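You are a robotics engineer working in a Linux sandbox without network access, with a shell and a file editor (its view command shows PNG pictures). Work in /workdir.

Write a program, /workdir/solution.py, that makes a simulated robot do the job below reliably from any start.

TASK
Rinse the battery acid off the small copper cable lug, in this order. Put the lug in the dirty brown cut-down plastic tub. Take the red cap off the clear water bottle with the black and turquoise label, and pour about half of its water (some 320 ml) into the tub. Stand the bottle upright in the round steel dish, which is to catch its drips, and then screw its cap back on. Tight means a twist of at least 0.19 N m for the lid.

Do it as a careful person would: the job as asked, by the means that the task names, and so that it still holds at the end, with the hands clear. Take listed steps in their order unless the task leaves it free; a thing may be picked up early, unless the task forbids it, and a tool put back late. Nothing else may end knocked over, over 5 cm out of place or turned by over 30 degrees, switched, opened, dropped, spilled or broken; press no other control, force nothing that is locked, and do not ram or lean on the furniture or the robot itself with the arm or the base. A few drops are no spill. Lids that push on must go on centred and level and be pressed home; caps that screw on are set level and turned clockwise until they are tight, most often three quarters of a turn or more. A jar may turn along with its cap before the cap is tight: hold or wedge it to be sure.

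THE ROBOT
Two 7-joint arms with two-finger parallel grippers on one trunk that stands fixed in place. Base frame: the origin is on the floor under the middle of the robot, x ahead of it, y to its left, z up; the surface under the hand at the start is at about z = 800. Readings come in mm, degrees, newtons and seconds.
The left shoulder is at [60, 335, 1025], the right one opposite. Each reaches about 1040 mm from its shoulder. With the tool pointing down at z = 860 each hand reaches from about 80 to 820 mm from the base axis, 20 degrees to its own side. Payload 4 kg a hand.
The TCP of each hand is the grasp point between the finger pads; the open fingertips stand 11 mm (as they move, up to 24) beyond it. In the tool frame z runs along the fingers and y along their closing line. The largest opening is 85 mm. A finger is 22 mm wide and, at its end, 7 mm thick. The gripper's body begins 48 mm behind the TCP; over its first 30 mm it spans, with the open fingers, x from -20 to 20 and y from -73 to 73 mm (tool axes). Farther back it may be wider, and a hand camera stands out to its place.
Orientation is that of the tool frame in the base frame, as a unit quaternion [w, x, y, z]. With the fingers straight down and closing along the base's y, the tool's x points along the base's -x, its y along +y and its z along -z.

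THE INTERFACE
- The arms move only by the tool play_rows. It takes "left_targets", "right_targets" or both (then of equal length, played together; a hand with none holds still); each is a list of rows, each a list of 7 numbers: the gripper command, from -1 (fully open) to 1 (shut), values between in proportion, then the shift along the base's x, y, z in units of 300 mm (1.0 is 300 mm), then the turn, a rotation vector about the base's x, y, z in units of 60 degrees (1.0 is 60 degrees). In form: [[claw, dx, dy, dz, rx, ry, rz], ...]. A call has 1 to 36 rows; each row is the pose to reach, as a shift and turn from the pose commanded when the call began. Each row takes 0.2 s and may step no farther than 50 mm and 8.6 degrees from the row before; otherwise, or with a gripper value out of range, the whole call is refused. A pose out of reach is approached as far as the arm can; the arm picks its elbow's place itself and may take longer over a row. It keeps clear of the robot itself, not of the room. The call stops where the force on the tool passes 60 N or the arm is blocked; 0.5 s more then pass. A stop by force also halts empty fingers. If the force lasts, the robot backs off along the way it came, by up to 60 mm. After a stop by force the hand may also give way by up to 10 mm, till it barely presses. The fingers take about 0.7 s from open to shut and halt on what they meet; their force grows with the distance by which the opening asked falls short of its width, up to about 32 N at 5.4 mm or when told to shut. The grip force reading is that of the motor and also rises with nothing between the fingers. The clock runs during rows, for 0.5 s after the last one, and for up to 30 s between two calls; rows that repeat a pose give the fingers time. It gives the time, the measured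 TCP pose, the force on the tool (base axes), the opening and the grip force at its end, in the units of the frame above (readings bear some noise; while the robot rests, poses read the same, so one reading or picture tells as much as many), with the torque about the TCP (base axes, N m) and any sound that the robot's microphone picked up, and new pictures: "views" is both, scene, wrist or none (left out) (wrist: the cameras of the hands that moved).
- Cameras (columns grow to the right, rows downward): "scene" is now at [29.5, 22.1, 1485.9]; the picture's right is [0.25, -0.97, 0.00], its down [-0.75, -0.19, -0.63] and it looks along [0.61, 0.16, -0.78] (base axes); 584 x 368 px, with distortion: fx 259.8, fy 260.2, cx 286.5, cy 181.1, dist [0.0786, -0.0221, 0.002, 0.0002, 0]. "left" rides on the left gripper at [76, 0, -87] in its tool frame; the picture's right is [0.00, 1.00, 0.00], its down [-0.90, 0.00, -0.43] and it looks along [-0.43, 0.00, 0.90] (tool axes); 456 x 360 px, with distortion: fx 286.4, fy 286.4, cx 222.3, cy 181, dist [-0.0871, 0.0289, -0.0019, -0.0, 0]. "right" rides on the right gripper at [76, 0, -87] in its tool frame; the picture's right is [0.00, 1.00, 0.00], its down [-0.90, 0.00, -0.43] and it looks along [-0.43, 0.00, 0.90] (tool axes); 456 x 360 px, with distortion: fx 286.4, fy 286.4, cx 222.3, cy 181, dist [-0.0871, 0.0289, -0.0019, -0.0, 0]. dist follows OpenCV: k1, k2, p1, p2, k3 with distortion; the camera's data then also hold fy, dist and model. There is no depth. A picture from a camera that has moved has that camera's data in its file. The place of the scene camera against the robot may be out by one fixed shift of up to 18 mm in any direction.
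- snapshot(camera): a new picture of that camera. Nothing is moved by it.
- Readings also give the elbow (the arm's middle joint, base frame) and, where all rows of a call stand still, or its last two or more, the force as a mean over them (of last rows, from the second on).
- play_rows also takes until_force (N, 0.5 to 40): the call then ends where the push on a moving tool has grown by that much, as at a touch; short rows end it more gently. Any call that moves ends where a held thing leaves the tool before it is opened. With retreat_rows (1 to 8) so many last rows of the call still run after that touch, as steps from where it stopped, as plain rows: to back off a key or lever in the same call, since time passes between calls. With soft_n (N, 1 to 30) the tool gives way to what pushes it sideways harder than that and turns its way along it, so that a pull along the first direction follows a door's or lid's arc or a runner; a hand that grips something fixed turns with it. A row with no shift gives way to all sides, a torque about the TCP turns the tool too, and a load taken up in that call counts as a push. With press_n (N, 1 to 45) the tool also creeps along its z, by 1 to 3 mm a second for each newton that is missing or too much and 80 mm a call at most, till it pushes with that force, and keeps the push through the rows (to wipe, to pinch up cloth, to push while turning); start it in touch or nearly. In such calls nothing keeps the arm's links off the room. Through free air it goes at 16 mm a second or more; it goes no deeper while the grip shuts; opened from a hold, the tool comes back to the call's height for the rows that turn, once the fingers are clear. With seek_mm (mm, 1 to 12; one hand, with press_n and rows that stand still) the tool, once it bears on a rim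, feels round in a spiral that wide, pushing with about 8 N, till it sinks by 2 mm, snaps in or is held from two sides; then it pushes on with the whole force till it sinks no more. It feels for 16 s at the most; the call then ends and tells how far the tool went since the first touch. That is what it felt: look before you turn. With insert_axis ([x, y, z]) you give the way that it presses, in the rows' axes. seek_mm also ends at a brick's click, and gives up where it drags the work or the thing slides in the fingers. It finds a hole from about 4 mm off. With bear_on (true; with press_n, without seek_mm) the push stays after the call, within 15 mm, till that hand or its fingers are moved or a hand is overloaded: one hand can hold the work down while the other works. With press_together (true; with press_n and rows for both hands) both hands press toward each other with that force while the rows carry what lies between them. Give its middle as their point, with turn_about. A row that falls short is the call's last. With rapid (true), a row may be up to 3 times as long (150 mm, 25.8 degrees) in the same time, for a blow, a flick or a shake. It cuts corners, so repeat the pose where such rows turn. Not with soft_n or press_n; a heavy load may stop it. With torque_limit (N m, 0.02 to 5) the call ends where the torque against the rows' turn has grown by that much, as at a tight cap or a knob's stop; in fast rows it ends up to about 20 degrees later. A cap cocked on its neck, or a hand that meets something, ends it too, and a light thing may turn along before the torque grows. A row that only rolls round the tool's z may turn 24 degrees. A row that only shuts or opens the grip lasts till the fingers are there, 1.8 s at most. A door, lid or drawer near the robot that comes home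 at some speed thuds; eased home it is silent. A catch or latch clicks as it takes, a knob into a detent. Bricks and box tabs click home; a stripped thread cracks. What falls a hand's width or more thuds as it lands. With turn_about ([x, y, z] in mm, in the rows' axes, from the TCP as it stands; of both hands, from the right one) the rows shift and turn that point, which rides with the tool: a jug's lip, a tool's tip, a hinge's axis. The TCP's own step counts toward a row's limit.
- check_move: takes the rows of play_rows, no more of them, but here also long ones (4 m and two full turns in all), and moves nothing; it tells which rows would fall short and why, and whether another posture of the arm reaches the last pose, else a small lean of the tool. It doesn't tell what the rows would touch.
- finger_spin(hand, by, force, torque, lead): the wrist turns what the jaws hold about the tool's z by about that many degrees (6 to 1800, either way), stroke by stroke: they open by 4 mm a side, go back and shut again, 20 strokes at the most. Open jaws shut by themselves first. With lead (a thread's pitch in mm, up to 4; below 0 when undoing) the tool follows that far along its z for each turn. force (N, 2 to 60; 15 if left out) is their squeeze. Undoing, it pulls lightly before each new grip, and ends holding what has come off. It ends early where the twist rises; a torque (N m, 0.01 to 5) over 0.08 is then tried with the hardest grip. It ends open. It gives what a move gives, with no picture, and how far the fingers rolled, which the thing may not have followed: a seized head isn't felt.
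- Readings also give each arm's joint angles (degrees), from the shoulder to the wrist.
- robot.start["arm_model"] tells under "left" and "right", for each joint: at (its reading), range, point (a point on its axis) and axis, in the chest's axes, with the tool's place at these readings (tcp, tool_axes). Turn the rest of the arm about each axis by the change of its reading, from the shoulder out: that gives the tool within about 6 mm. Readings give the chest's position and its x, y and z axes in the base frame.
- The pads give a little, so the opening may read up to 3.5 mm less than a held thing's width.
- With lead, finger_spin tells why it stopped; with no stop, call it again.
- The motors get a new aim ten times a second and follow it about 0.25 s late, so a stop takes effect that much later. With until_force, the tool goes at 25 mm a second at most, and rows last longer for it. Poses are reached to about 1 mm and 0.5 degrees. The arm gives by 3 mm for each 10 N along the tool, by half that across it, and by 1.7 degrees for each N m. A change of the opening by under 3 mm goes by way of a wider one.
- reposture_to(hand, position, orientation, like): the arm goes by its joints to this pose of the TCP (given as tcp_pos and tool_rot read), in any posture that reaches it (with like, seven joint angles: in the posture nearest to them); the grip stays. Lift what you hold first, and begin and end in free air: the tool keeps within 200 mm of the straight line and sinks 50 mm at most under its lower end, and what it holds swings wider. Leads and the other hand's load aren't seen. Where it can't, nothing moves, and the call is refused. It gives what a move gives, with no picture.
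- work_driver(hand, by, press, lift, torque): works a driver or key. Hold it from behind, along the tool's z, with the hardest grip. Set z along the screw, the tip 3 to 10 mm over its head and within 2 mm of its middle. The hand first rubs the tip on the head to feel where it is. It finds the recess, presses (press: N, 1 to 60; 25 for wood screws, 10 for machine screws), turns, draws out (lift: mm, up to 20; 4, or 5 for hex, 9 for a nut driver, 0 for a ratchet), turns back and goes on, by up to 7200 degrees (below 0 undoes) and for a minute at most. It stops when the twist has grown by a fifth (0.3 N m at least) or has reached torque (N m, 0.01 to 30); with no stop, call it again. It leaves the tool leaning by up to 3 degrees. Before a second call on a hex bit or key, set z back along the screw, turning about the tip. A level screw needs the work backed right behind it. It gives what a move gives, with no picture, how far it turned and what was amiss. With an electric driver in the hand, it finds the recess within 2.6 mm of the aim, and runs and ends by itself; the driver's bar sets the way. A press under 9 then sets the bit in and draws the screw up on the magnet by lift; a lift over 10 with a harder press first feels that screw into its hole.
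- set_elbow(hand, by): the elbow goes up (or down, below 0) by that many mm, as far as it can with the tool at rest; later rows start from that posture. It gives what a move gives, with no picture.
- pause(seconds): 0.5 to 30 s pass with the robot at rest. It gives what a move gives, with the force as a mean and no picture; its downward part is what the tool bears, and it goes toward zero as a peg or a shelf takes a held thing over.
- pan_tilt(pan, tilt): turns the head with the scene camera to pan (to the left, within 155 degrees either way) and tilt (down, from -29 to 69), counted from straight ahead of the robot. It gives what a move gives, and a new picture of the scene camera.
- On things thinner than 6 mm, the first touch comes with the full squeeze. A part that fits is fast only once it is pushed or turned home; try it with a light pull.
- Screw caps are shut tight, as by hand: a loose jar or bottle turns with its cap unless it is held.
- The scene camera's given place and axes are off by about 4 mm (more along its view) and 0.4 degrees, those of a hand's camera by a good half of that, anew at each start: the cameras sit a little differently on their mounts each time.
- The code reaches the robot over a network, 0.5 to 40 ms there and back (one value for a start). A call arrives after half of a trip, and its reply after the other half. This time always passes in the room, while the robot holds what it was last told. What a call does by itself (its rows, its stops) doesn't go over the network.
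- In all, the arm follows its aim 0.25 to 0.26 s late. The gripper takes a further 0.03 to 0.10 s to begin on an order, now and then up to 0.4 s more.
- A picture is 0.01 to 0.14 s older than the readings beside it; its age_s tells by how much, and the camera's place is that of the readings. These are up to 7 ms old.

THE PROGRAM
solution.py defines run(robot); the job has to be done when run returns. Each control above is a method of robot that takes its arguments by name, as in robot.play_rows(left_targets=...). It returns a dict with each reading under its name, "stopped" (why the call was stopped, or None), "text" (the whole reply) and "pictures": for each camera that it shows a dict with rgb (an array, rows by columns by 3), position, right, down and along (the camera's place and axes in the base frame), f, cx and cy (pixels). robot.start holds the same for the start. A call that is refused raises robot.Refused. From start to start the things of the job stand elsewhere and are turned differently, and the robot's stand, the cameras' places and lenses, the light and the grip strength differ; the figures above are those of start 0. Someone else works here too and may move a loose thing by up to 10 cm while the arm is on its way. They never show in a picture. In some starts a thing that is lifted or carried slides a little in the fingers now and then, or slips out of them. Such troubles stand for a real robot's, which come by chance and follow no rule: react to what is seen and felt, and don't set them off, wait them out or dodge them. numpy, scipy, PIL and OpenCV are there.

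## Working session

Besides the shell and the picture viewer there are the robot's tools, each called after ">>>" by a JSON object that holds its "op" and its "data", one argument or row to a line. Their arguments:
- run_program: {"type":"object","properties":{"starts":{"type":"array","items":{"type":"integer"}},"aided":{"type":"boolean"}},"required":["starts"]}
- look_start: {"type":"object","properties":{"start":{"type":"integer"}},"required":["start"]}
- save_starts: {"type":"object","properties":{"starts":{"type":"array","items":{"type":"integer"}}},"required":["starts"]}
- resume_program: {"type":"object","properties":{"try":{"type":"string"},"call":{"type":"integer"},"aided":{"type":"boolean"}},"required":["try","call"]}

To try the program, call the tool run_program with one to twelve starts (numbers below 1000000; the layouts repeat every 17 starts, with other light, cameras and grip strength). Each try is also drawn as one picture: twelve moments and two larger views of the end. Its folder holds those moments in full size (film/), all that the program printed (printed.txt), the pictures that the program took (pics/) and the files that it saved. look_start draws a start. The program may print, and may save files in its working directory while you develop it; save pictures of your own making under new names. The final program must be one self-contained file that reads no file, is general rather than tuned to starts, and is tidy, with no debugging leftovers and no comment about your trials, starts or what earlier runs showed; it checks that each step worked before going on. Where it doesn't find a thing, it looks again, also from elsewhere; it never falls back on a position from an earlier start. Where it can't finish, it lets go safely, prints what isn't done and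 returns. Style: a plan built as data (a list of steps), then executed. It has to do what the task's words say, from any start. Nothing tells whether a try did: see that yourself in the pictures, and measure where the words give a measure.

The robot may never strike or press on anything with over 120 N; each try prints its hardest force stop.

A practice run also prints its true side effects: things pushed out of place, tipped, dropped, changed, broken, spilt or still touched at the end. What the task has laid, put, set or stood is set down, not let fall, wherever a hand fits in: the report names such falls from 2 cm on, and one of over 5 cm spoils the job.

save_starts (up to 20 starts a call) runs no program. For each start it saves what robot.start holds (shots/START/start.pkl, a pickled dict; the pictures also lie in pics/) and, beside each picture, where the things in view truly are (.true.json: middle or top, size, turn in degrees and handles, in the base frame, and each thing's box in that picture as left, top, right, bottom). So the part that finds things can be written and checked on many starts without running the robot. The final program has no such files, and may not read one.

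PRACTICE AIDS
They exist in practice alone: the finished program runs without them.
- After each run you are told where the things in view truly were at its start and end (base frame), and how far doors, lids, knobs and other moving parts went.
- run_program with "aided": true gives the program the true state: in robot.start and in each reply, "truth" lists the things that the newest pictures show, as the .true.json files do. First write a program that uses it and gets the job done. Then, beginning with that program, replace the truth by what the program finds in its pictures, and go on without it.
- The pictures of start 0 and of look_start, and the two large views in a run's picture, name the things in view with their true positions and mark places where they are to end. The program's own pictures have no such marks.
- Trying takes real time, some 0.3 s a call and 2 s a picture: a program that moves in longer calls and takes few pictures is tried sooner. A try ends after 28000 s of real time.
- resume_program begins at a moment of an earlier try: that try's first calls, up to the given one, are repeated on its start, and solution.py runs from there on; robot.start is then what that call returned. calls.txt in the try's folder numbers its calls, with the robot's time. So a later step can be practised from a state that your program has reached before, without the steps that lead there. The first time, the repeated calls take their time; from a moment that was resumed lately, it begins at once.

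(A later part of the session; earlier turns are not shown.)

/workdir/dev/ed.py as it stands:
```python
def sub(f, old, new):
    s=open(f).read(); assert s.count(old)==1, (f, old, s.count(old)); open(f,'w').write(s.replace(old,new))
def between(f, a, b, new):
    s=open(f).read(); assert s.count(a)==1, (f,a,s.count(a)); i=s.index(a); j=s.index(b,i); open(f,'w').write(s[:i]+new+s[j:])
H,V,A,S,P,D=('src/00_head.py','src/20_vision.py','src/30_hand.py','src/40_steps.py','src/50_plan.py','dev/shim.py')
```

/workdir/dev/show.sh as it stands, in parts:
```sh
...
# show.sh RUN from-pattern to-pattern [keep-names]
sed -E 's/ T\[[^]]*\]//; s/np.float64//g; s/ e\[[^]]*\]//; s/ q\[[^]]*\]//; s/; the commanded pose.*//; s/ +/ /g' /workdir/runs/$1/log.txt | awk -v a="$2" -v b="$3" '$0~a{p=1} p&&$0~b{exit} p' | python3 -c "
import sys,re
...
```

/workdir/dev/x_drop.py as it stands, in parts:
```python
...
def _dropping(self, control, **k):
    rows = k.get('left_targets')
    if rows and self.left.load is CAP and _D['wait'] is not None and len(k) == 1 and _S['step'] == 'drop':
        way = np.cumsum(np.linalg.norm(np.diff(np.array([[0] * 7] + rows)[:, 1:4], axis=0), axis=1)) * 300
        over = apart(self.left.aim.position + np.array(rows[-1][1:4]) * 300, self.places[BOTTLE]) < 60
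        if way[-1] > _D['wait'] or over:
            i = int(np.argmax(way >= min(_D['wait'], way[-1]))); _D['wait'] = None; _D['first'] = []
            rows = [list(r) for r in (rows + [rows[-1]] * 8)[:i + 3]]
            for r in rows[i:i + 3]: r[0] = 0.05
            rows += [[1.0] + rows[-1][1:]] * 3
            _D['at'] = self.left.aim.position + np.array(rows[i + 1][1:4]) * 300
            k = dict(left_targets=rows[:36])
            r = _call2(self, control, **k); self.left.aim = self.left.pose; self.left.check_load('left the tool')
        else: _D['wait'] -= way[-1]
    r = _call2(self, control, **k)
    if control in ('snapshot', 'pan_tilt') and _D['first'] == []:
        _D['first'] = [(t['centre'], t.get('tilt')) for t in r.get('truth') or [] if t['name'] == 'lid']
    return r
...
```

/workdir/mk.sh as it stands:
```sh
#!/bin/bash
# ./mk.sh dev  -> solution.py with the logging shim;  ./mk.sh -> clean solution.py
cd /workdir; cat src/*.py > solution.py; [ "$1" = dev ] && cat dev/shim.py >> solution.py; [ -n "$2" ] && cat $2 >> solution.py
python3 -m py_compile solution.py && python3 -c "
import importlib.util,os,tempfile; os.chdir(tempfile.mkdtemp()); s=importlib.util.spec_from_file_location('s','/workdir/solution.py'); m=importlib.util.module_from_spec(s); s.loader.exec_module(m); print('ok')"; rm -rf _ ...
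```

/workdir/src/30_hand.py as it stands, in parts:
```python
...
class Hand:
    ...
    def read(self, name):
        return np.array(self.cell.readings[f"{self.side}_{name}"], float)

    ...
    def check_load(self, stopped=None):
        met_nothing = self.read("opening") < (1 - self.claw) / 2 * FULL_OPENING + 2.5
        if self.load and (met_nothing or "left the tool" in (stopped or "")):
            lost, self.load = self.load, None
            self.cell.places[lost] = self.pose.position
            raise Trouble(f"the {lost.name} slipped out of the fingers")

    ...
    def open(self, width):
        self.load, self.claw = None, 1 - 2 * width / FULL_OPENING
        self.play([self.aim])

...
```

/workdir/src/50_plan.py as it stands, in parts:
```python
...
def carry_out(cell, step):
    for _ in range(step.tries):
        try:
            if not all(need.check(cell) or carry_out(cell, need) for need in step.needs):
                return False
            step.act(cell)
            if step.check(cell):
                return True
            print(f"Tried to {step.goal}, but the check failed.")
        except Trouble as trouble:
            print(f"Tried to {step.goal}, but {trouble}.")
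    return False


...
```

```bash
cd /workdir; for d in runs/022_start*; do echo "-- $d"; grep "^## " $d/log.txt | sed -E 's/np.float64//g; s/\.0//g; s/Tried to //' | uniq -c | cut -c4-170; done
```

```text
-- runs/022_start51
   1 ## lift the bottle, but the check failed.
   1 ## DROP [ 698.  299. 1090.] -> [([669, 320, 811], 180)] True 183
   6 ## stand the cap upright at a free place, but the left hand has no room or reach to work there.
   1 ## DROP [ 692.  220. 1100.] -> [([732, 228, 853], 101)] False 25
-- runs/022_start52
   1 ## DROP [558. 335. 992.] -> [([389, 216, 811], 180)] True 198
   1 ## DROP [545. 345. 974.] -> [([448, 273, 811], 180)] True 190
   1 ## DROP [ 591.  295. 1043.] -> [([573, 308, 811], 0)] True 95
   6 ## stand the cap upright at a free place, but the cap is nowhere to be seen.
   1 ## DROP [ 617.  175. 1100.] -> [] False 343
-- runs/022_start53
   1 ## DROP [ 670.  288. 1066.] -> [([700, 504, 811], 0)] True 101
   1 ## DROP [ 609.  332. 1008.] -> [([582, 348, 811], 0)] True 107
   1 ## DROP [ 625.  322. 1024.] -> [([567, 545, 817], 90)] True 142
   1 ## DROP [ 639.  311. 1039.] -> [([601, 412, 811], 0)] True 98
   1 ## DROP [ 705.  267. 1100.] -> [([710, 272, 811], 0)] True 113
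-- runs/022_start55
   1 ## DROP [ 644.  292. 1027.] -> [([635, 313, 811], 180)] True 181
   1 ## DROP [ 669.  253. 1048.] -> [([669, 278, 811], 180)] True 182
   1 ## DROP [ 705.  221. 1081.] -> [([684, 295, 811], 180)] True 191
   1 ## DROP [ 712.  215. 1089.] -> [([642, 151, 811], 180)] True 193
   1 ## DROP [ 650.  272. 1035.] -> [([634, 287, 811], 0)] True 98
-- runs/022_start56
   1 ## DROP [ 641.  268. 1088.] -> [([619, 484, 817], 90)] True 234
   1 ## DROP [ 642.  205. 1100.] -> [([622, 532, 811], 180)] True 184
   1 ## DROP [ 629.  277. 1072.] -> [([612, 290, 811], 0)] True 107
   1 ## DROP [ 580.  327. 1009.] -> [([561, 346, 811], 0)] True 95
   1 ## DROP [ 642.  207. 1100.] -> [([676, 265, 811], 0)] True 104
-- runs/022_start58
   1 ## DROP [537. 415. 973.] -> [([493, 554, 811], 180)] True 183
   1 ## DROP [545. 300. 986.] -> [([530, 311, 811], 0)] True 98
   1 ## DROP [527. 341. 957.] -> [([519, 359, 811], 0)] True 103
   1 ## DROP [ 609.  133. 1100.] -> [([612, 157, 811], 0)] True 102
   1 ## DROP [ 552.  287. 1000.] -> [([460, 258, 811], 180)] True 192
-- runs/022_start60
   6 ## stand the cap upright at a free place, but the cap is nowhere to be seen.
   1 ## DROP [ 595.  233. 1035.] -> [] False 354
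-- runs/022_start61
   1 ## DROP [ 719.  291. 1098.] -> [([713, 310, 811], 0)] True 100
   1 ## DROP [ 708.  244. 1100.] -> [([715, 272, 811], 0)] True 109
   1 ## DROP [ 720.  295. 1099.] -> [([677, 372, 811], 180)] True 184
   1 ## DROP [ 706.  301. 1087.] -> [([690, 308, 811], 0)] True 104
   1 ## stand the cap upright at a free place, but the cap slipped out of the fingers.
   1 ## DROP [ 678.  316. 1062.] -> [([659, 329, 811], 0)] True 130
-- runs/022_start62
   1 ## stand the cap upright at a free place, but something is in the way on the bench.
   1 ## DROP [ 668.  340. 1100.] -> [([700, 356, 811], 0)] True 119
   6 ## stand the cap upright at a free place, but the cap is nowhere to be seen.
   1 ## DROP [ 649.  261. 1100.] -> [] False 339
-- runs/022_start64
   1 ## DROP [558. 439. 982.] -> [([543, 263, 811], 180)] True 201
   1 ## DROP [ 634.  290. 1100.] -> [([636, 352, 811], 180)] True 198
   1 ## DROP [ 647.  342. 1100.] -> [([619, 719, 817], 90)] True 140
   6 ## stand the cap upright at a free place, but the left hand has no room or reach to work there.
   1 ## DROP [ 636.  299. 1100.] -> [([681, 307, 855], 90)] False 28
-- runs/022_start65
   1 ## DROP [544. 440. 992.] -> [([497, 306, 811], 180)] True 199
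   1 ## DROP [ 560.  366. 1022.] -> [([535, 379, 811], 0)] True 66
   1 ## DROP [ 576.  356. 1034.] -> [([569, 359, 811], 0)] True 106
   6 ## stand the cap upright at a free place, but the cap is nowhere to be seen.
   1 ## DROP [ 589.  271. 1100.] -> [([599, 278, 831], 90)] False 366
-- runs/022_start67
   1 ## stand the cap upright at a free place, but the cap slipped out of the fingers.
   1 ## stand the cap upright at a free place, but the right hand did not get there: stopped in row 1 (left hand): the held thing left the tool; the commanded pose is 
   1 ## stand the cap upright at a free place, but the cap slipped out of the fingers.
   1 ## DROP [ 583.  383. 1020.] -> [([553, 342, 811], 180)] True 171
   1 ## DROP [ 632.  192. 1100.] -> [([582, 314, 811], 0)] True 103
   1 ## DROP [ 568.  356. 1000.] -> [([416, 345, 811], 180)] True 196
   1 ## DROP [ 628.  188. 1100.] -> [([492, 485, 811], 180)] True 192
   1 ## DROP [556. 372. 984.] -> [([664, 455, 811], 180)] True 179
```

```bash
cd /workdir; grep -n "lid \[" runs/022_start60/log.txt | tail -3 | cut -c1-250; ls runs/022_start60/*.pkl | sed -n 14,34p; cat dev/sheet.py
```

```text
80: 108.4 snap 11 left lug [ 475. -437.  805.] y112.0 t0; tub [ 475. -130.  837.] y58.0 t0; bottle [ 491.   23. 1043.] y-150.0 t0; dish [650.  32. 822.] y79.0 t1; lid [510. 402. 811.] y103.0 t0
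112: 129.8 snap 19 left lug [ 475. -437.  805.] y112.0 t0; tub [ 475. -130.  837.] y58.0 t0; bottle [646.  34. 936.] y-174.0 t1; lid [510. 402. 811.] y103.0 t0; dish [651.  32. 822.] y79.0 t1
116: 131.5 snap 20 left lug [ 475. -437.  805.] y112.0 t0; tub [ 475. -130.  837.] y58.0 t0; bottle [646.  34. 936.] y-174.0 t1; lid [510. 402. 811.] y103.0 t0; dish [651.  32. 822.] y79.0 t1
runs/022_start60/snap_013_left_stand_bott.pkl
runs/022_start60/snap_014_right_stand_bott.pkl
runs/022_start60/snap_015_left_stand_bott.pkl
runs/022_start60/snap_016_left_stand_bott.pkl
runs/022_start60/snap_017_left_hold_bottl.pkl
runs/022_start60/snap_018_left_hold_bottl.pkl
runs/022_start60/snap_019_left_pick_up_ca.pkl
runs/022_start60/snap_020_left_pick_up_ca.pkl
runs/022_start60/snap_021_left_stand_cap_.pkl
runs/022_start60/snap_022_scene_stand_cap_.pkl
runs/022_start60/snap_023_scene_stand_cap_.pkl
runs/022_start60/snap_024_left_stand_cap_.pkl
runs/022_start60/snap_025_left_stand_cap_.pkl
runs/022_start60/snap_026_left_stand_cap_.pkl
runs/022_start60/snap_027_left_stand_cap_.pkl
runs/022_start60/snap_028_left_stand_cap_.pkl
runs/022_start60/snap_029_left_stand_cap_.pkl
runs/022_start60/snap_030_left_stand_cap_.pkl
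runs/022_start60/snap_031_left_stand_cap_.pkl
runs/022_start60/snap_032_left_stand_cap_.pkl
runs/022_start60/snap_033_left_stand_cap_.pkl
import sys,glob,pickle,cv2,numpy as np,os
# usage: sheet.py out cols scale files...
out,cols,sc=sys.argv[1],int(sys.argv[2]),float(sys.argv[3]); ims=[]
for f in sys.argv[4:]:
    im=pickle.load(open(f,'rb'))['pic']['rgb'][:,:,::-1].copy() if f.endswith('.pkl') else cv2.imread(f)
    im=cv2.resize(im,None,fx=sc,fy=sc,interpolation=cv2.INTER_CUBIC if sc>1 else cv2.INTER_AREA)
    cv2.putText(im,os.path.basename(f)[:-4].replace('snap_',''),(4,14),0,0.5,(0,255,255),1); ims.append(im)
H=max(i.shape[0] for i in ims); W=max(i.shape[1] for i in ims)
ims=[cv2.copyMakeBorder(i,0,H-i.shape[0],0,W-i.shape[1],0) for i in ims]
while len(ims)%cols: ims.append(np.zeros_like(ims[0]))
cv2.imwrite(out,np.vstack([np.hstack(ims[i:i+cols]) for i in range(0,len(ims),cols)]))
```

View /workdir/runs/022_start60/film.png

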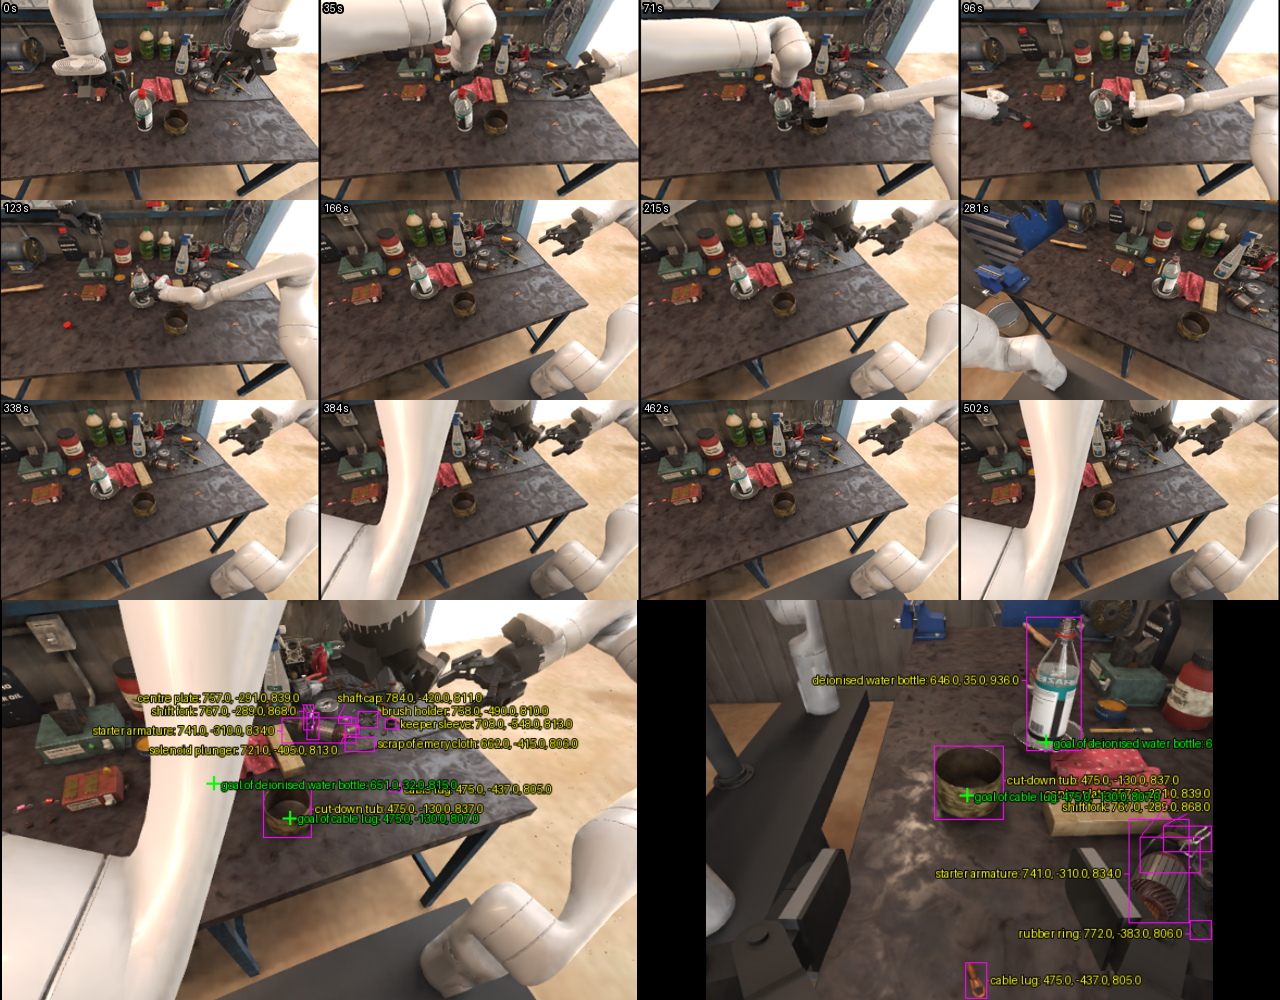

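```bash
cd /workdir && python3 dev/sheet.py view/s60.png 3 0.9 runs/022_start60/snap_02[0124567]*.pkl runs/022_start60/snap_028*.pkl runs/022_start60/snap_029*.pkl; grep -n "snap 20 " -A22 runs/022_start60/log.txt | sed -E 's/ T\[[^]]*\]//; s/ e\[[^]]*\]//; s/ q\[[^]]*\]//; s/ +/ /g' | cut -c1-130
```

```text
116: 131.5 snap 20 left lug [ 475. -437. 805.] y112.0 t0; tub [ 475. -130. 837.] y58.0 t0; bottle [646. 34. 936.] y-174.0 t1; lid 
117- spot cap (array([508.9, 402.3, 814. ]), 0.76, -131, 'upright') ERR [-1.1 0.3] shift [-0.8 -2. -0.4]
118- 132.5 play_r l 2 p[483.8 417.2 896.2] w50.0/0 F[ 0.2 0.2 -0.8]
119- 133.4 play_r l 2 p[482.3 417.3 875.8] w50.0/0 F[-0.1 0.2 -0.1]
120- 135.6 play_r l 8 {'until_force': 3} p[496.7 408.6 848.8] w50.0/0 F[ 0.2 -0.3 -0.7]
121- 136.5 play_r l 2 p[496.6 408.6 848.8] w50.0/0 F[-0.5 -0.1 0.1]
122- 138.6 play_r l 8 {'until_force': 3} p[508.5 401.5 824. ] w50.0/0 F[-0.1 -0.7 -0.2]
123- 140.2 play_r l 1 p[508.5 401.8 825.7] w34.0/31 F[0.3 0. 2.7]
124- 141.5 play_r l 4 p[492.7 411.2 865. ] w34.0/30 F[-0.8 0.3 0. ]
125- 142.4 play_r l 2 p[492.4 409.9 899.5] w34.0/30 F[-0.1 0.2 -0.4]
126-[142s/151] pick_up_cap True
127- 147.2 play_r l 17 p[ 603.3 214.6 1047.8] w0.1/23 F[ 0.4 -0.3 0.4]
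128- > heard: thud
129-===== pick up the cap
130-===== stand the cap upright at a free place
131- 148.5 play_r r 1 p[644.5 32.5 918.5] w85.0/0 F[ 0.8 -0.2 0. ]
132- > heard: thud
133- 151.0 play_r r 10 p[578.2 -50. 953.3] w85.0/0 F[-0.2 -0.3 -0.1]
134- 152.5 play_r r 5 p[ 578.7 -52. 1100.7] w85.0/0 F[-0.3 -0.8 0.8]
135- 156.3 play_r r 16 p[ 450.5 -490.2 1098.9] w85.0/0 F[-0.3 0.3 0.3]
136- 157.3 play_r l 2 p[ 604.1 215.1 1100.4] w0.1/24 F[-0.6 0.5 -0.4]
137- 158.4 play_r l 1 p[ 604.2 214.6 1099.9] w45.4/0 F[ 0.6 -0.4 -0.1]
138- 160.7 play_r l 9 p[ 510.9 233.9 1228.6] w45.4/0 F[0.4 0.1 1.2]
```

View /workdir/view/s60.png

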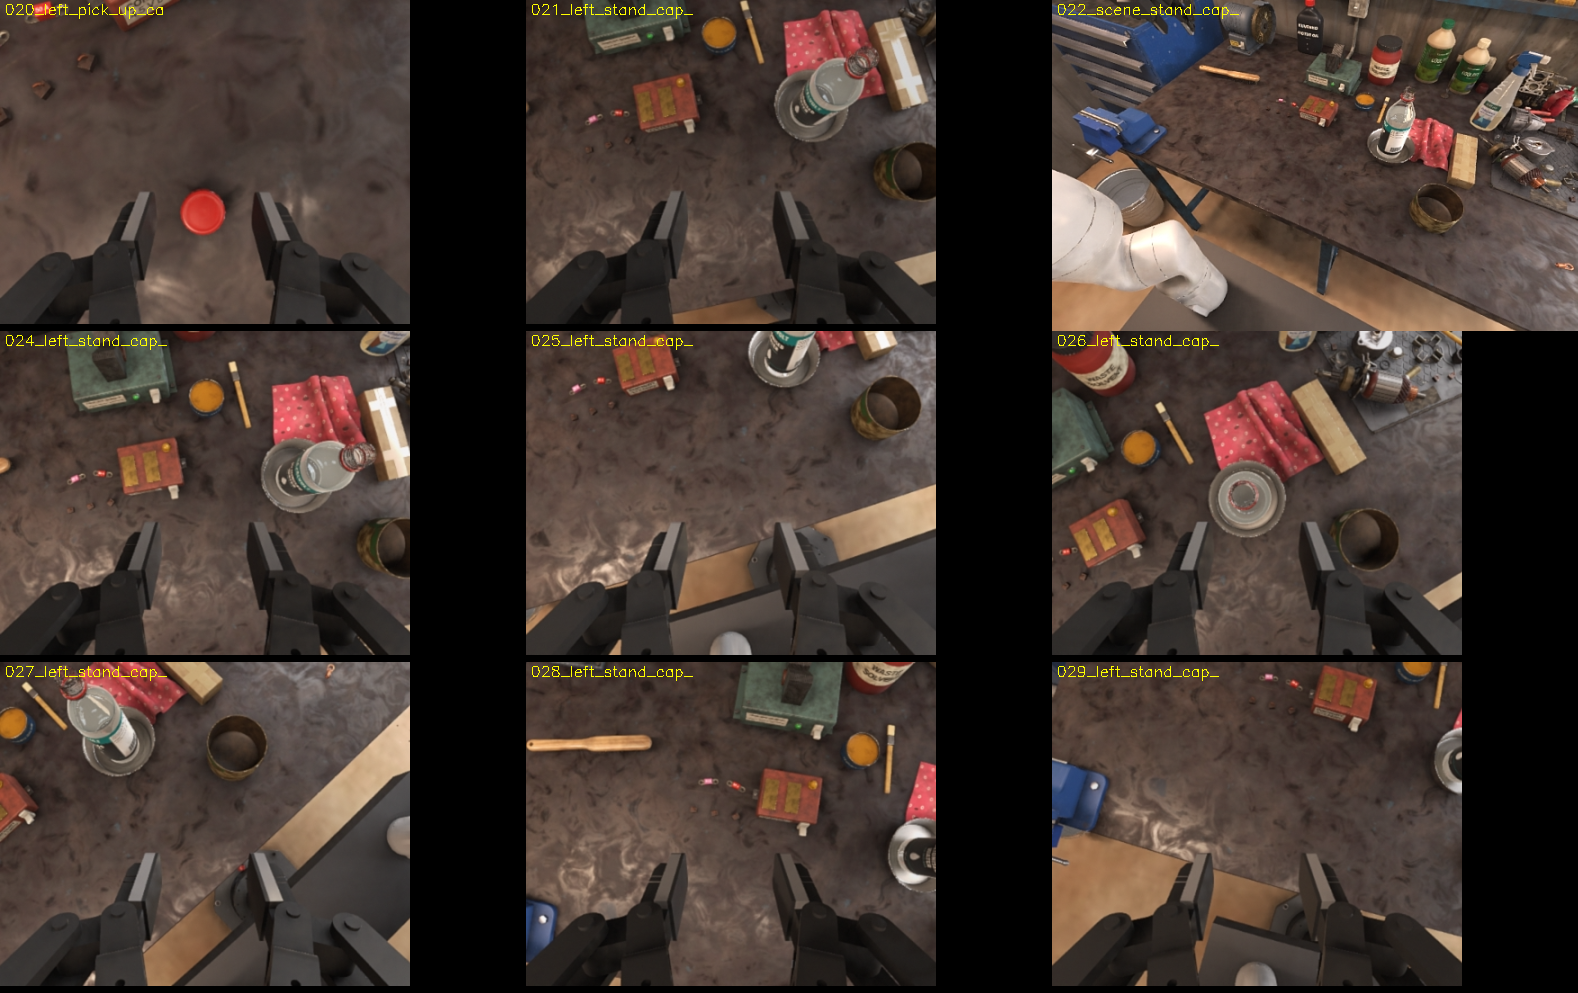

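```bash
cd /workdir && grep -h "left the tool" runs/02*/log.txt | sed -E 's/row [0-9]+/row N/' | sort | uniq -c | cut -c1-330; grep -n -B12 -A8 "the right hand did not get there" runs/022_start67/log.txt | sed -E 's/ T\[[^]]*\]//; s/ e\[[^]]*\]//; s/ q\[[^]]*\]//; s/ +/ /g' | cut -c1-140
```

```text
     12       > stopped in row N (left hand): the held thing left the tool; the commanded pose is now the measured one
      1       > stopped in row N (right hand): the held thing left the tool; the commanded pose is now the measured one
      1 ## Tried to stand the cap upright at a free place, but the right hand did not get there: stopped in row N (left hand): the held thing left the tool; the commanded pose is now the measured one.
160- spot cap (array([509.3, 442.4, 814. ]), 0.77, -118, 'upside down') ERR [-1.7 0.4] shift [-3.1 -1.9 -1.8]
161- 197.7 play_r l 21 p[521.5 478. 896.7] w45.3/0 F[ 0.3 -0.3 -0.1]
162- 198.6 play_r l 2 p[522. 477.4 877.2] w45.3/0 F[-0.3 -0.1 0.6]
163- 200.8 play_r l 8 {'until_force': 3} p[516.1 462.9 849. ] w45.3/0 F[0.3 0.4 0.4]
164- 202.9 play_r l 8 {'until_force': 3} p[511.8 449.4 825.2] w45.3/0 F[-0.4 0. -0.1]
165- 204.1 play_r l 1 p[512. 449.6 825.6] w34.1/44 F[-0.1 -0.3 0.3]
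166- 205.4 play_r l 4 p[518.1 466.8 866.1] w34.1/44 F[ 0.4 -0.1 -0.1]
167- 206.3 play_r l 2 p[517.5 466.3 900.3] w34.1/44 F[-0.2 0.4 0.3]
168- 212.7 play_r l 29 p[505.2 426.6 869.6] w0.0/35 F[-0.4 0.3 -0.1]
169-## Tried to stand the cap upright at a free place, but the cap slipped out of the fingers.
170- 213.4 play_r r 1 p[ 450.1 -490.3 1100.4] w85.4/0 F[ 0.8 -0.4 1. ]
171- > stopped in row 1 (left hand): the held thing left the tool; the commanded pose is now the measured one
172:## Tried to stand the cap upright at a free place, but the right hand did not get there: stopped in row 1 (left hand): the held thing le
173- 214.1 play_r r 1 p[ 450.1 -490.3 1100.5] w85.4/0 F[-1. 1. -1.]
174- 215.1 play_r r 2 p[ 450.1 -490.3 1100.5] w85.4/0 F[ 0.3 0. -0.6]
175- 217.2 play_r l 8 p[ 504.8 427.4 1101.2] w0.0/36 F[0.5 0.3 0.7]
176- 218.5 play_r l 1 p[ 504.8 427.5 1101. ] w44.9/0 F[0.8 0.1 0. ]
177- 221.7 play_r l 13 p[ 411.5 407.6 1230.6] w44.9/0 F[-0.4 -0.3 0.4]
178- 221.7 snap 25 left lug [ 591. -279. 805.] y-172.0 t0; tub [423. 149. 837.] y-167.0 t0; bottle [648. 146. 935.] y-32.0 t0; lid [509. 435
179- spot cap (array([508. , 436.1, 814. ]), 0.7, -109, 'on its side') ERR [-1. 1.1] shift [-3.1 -1.9 -1.8]
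180- 229.8 repost l p[ 412.1 407.8 1230.4] w44.9/0 F[0.4 1.1 0.2]
```

```bash
cd /workdir && python3 - <<'EOF'
exec(open('dev/ed.py').read())
sub(A,'''        if self.load and (met_nothing or "left the tool" in (stopped or "")):''','''        if self.load and (met_nothing or f"({self.side} hand): the held thing left" in (stopped or "")):''')
EOF
sed -i "s/check_load('left the tool')/check_load('(left hand): the held thing left the tool')/" dev/x_drop.py; ./mk.sh dev
```

```text
ok
```

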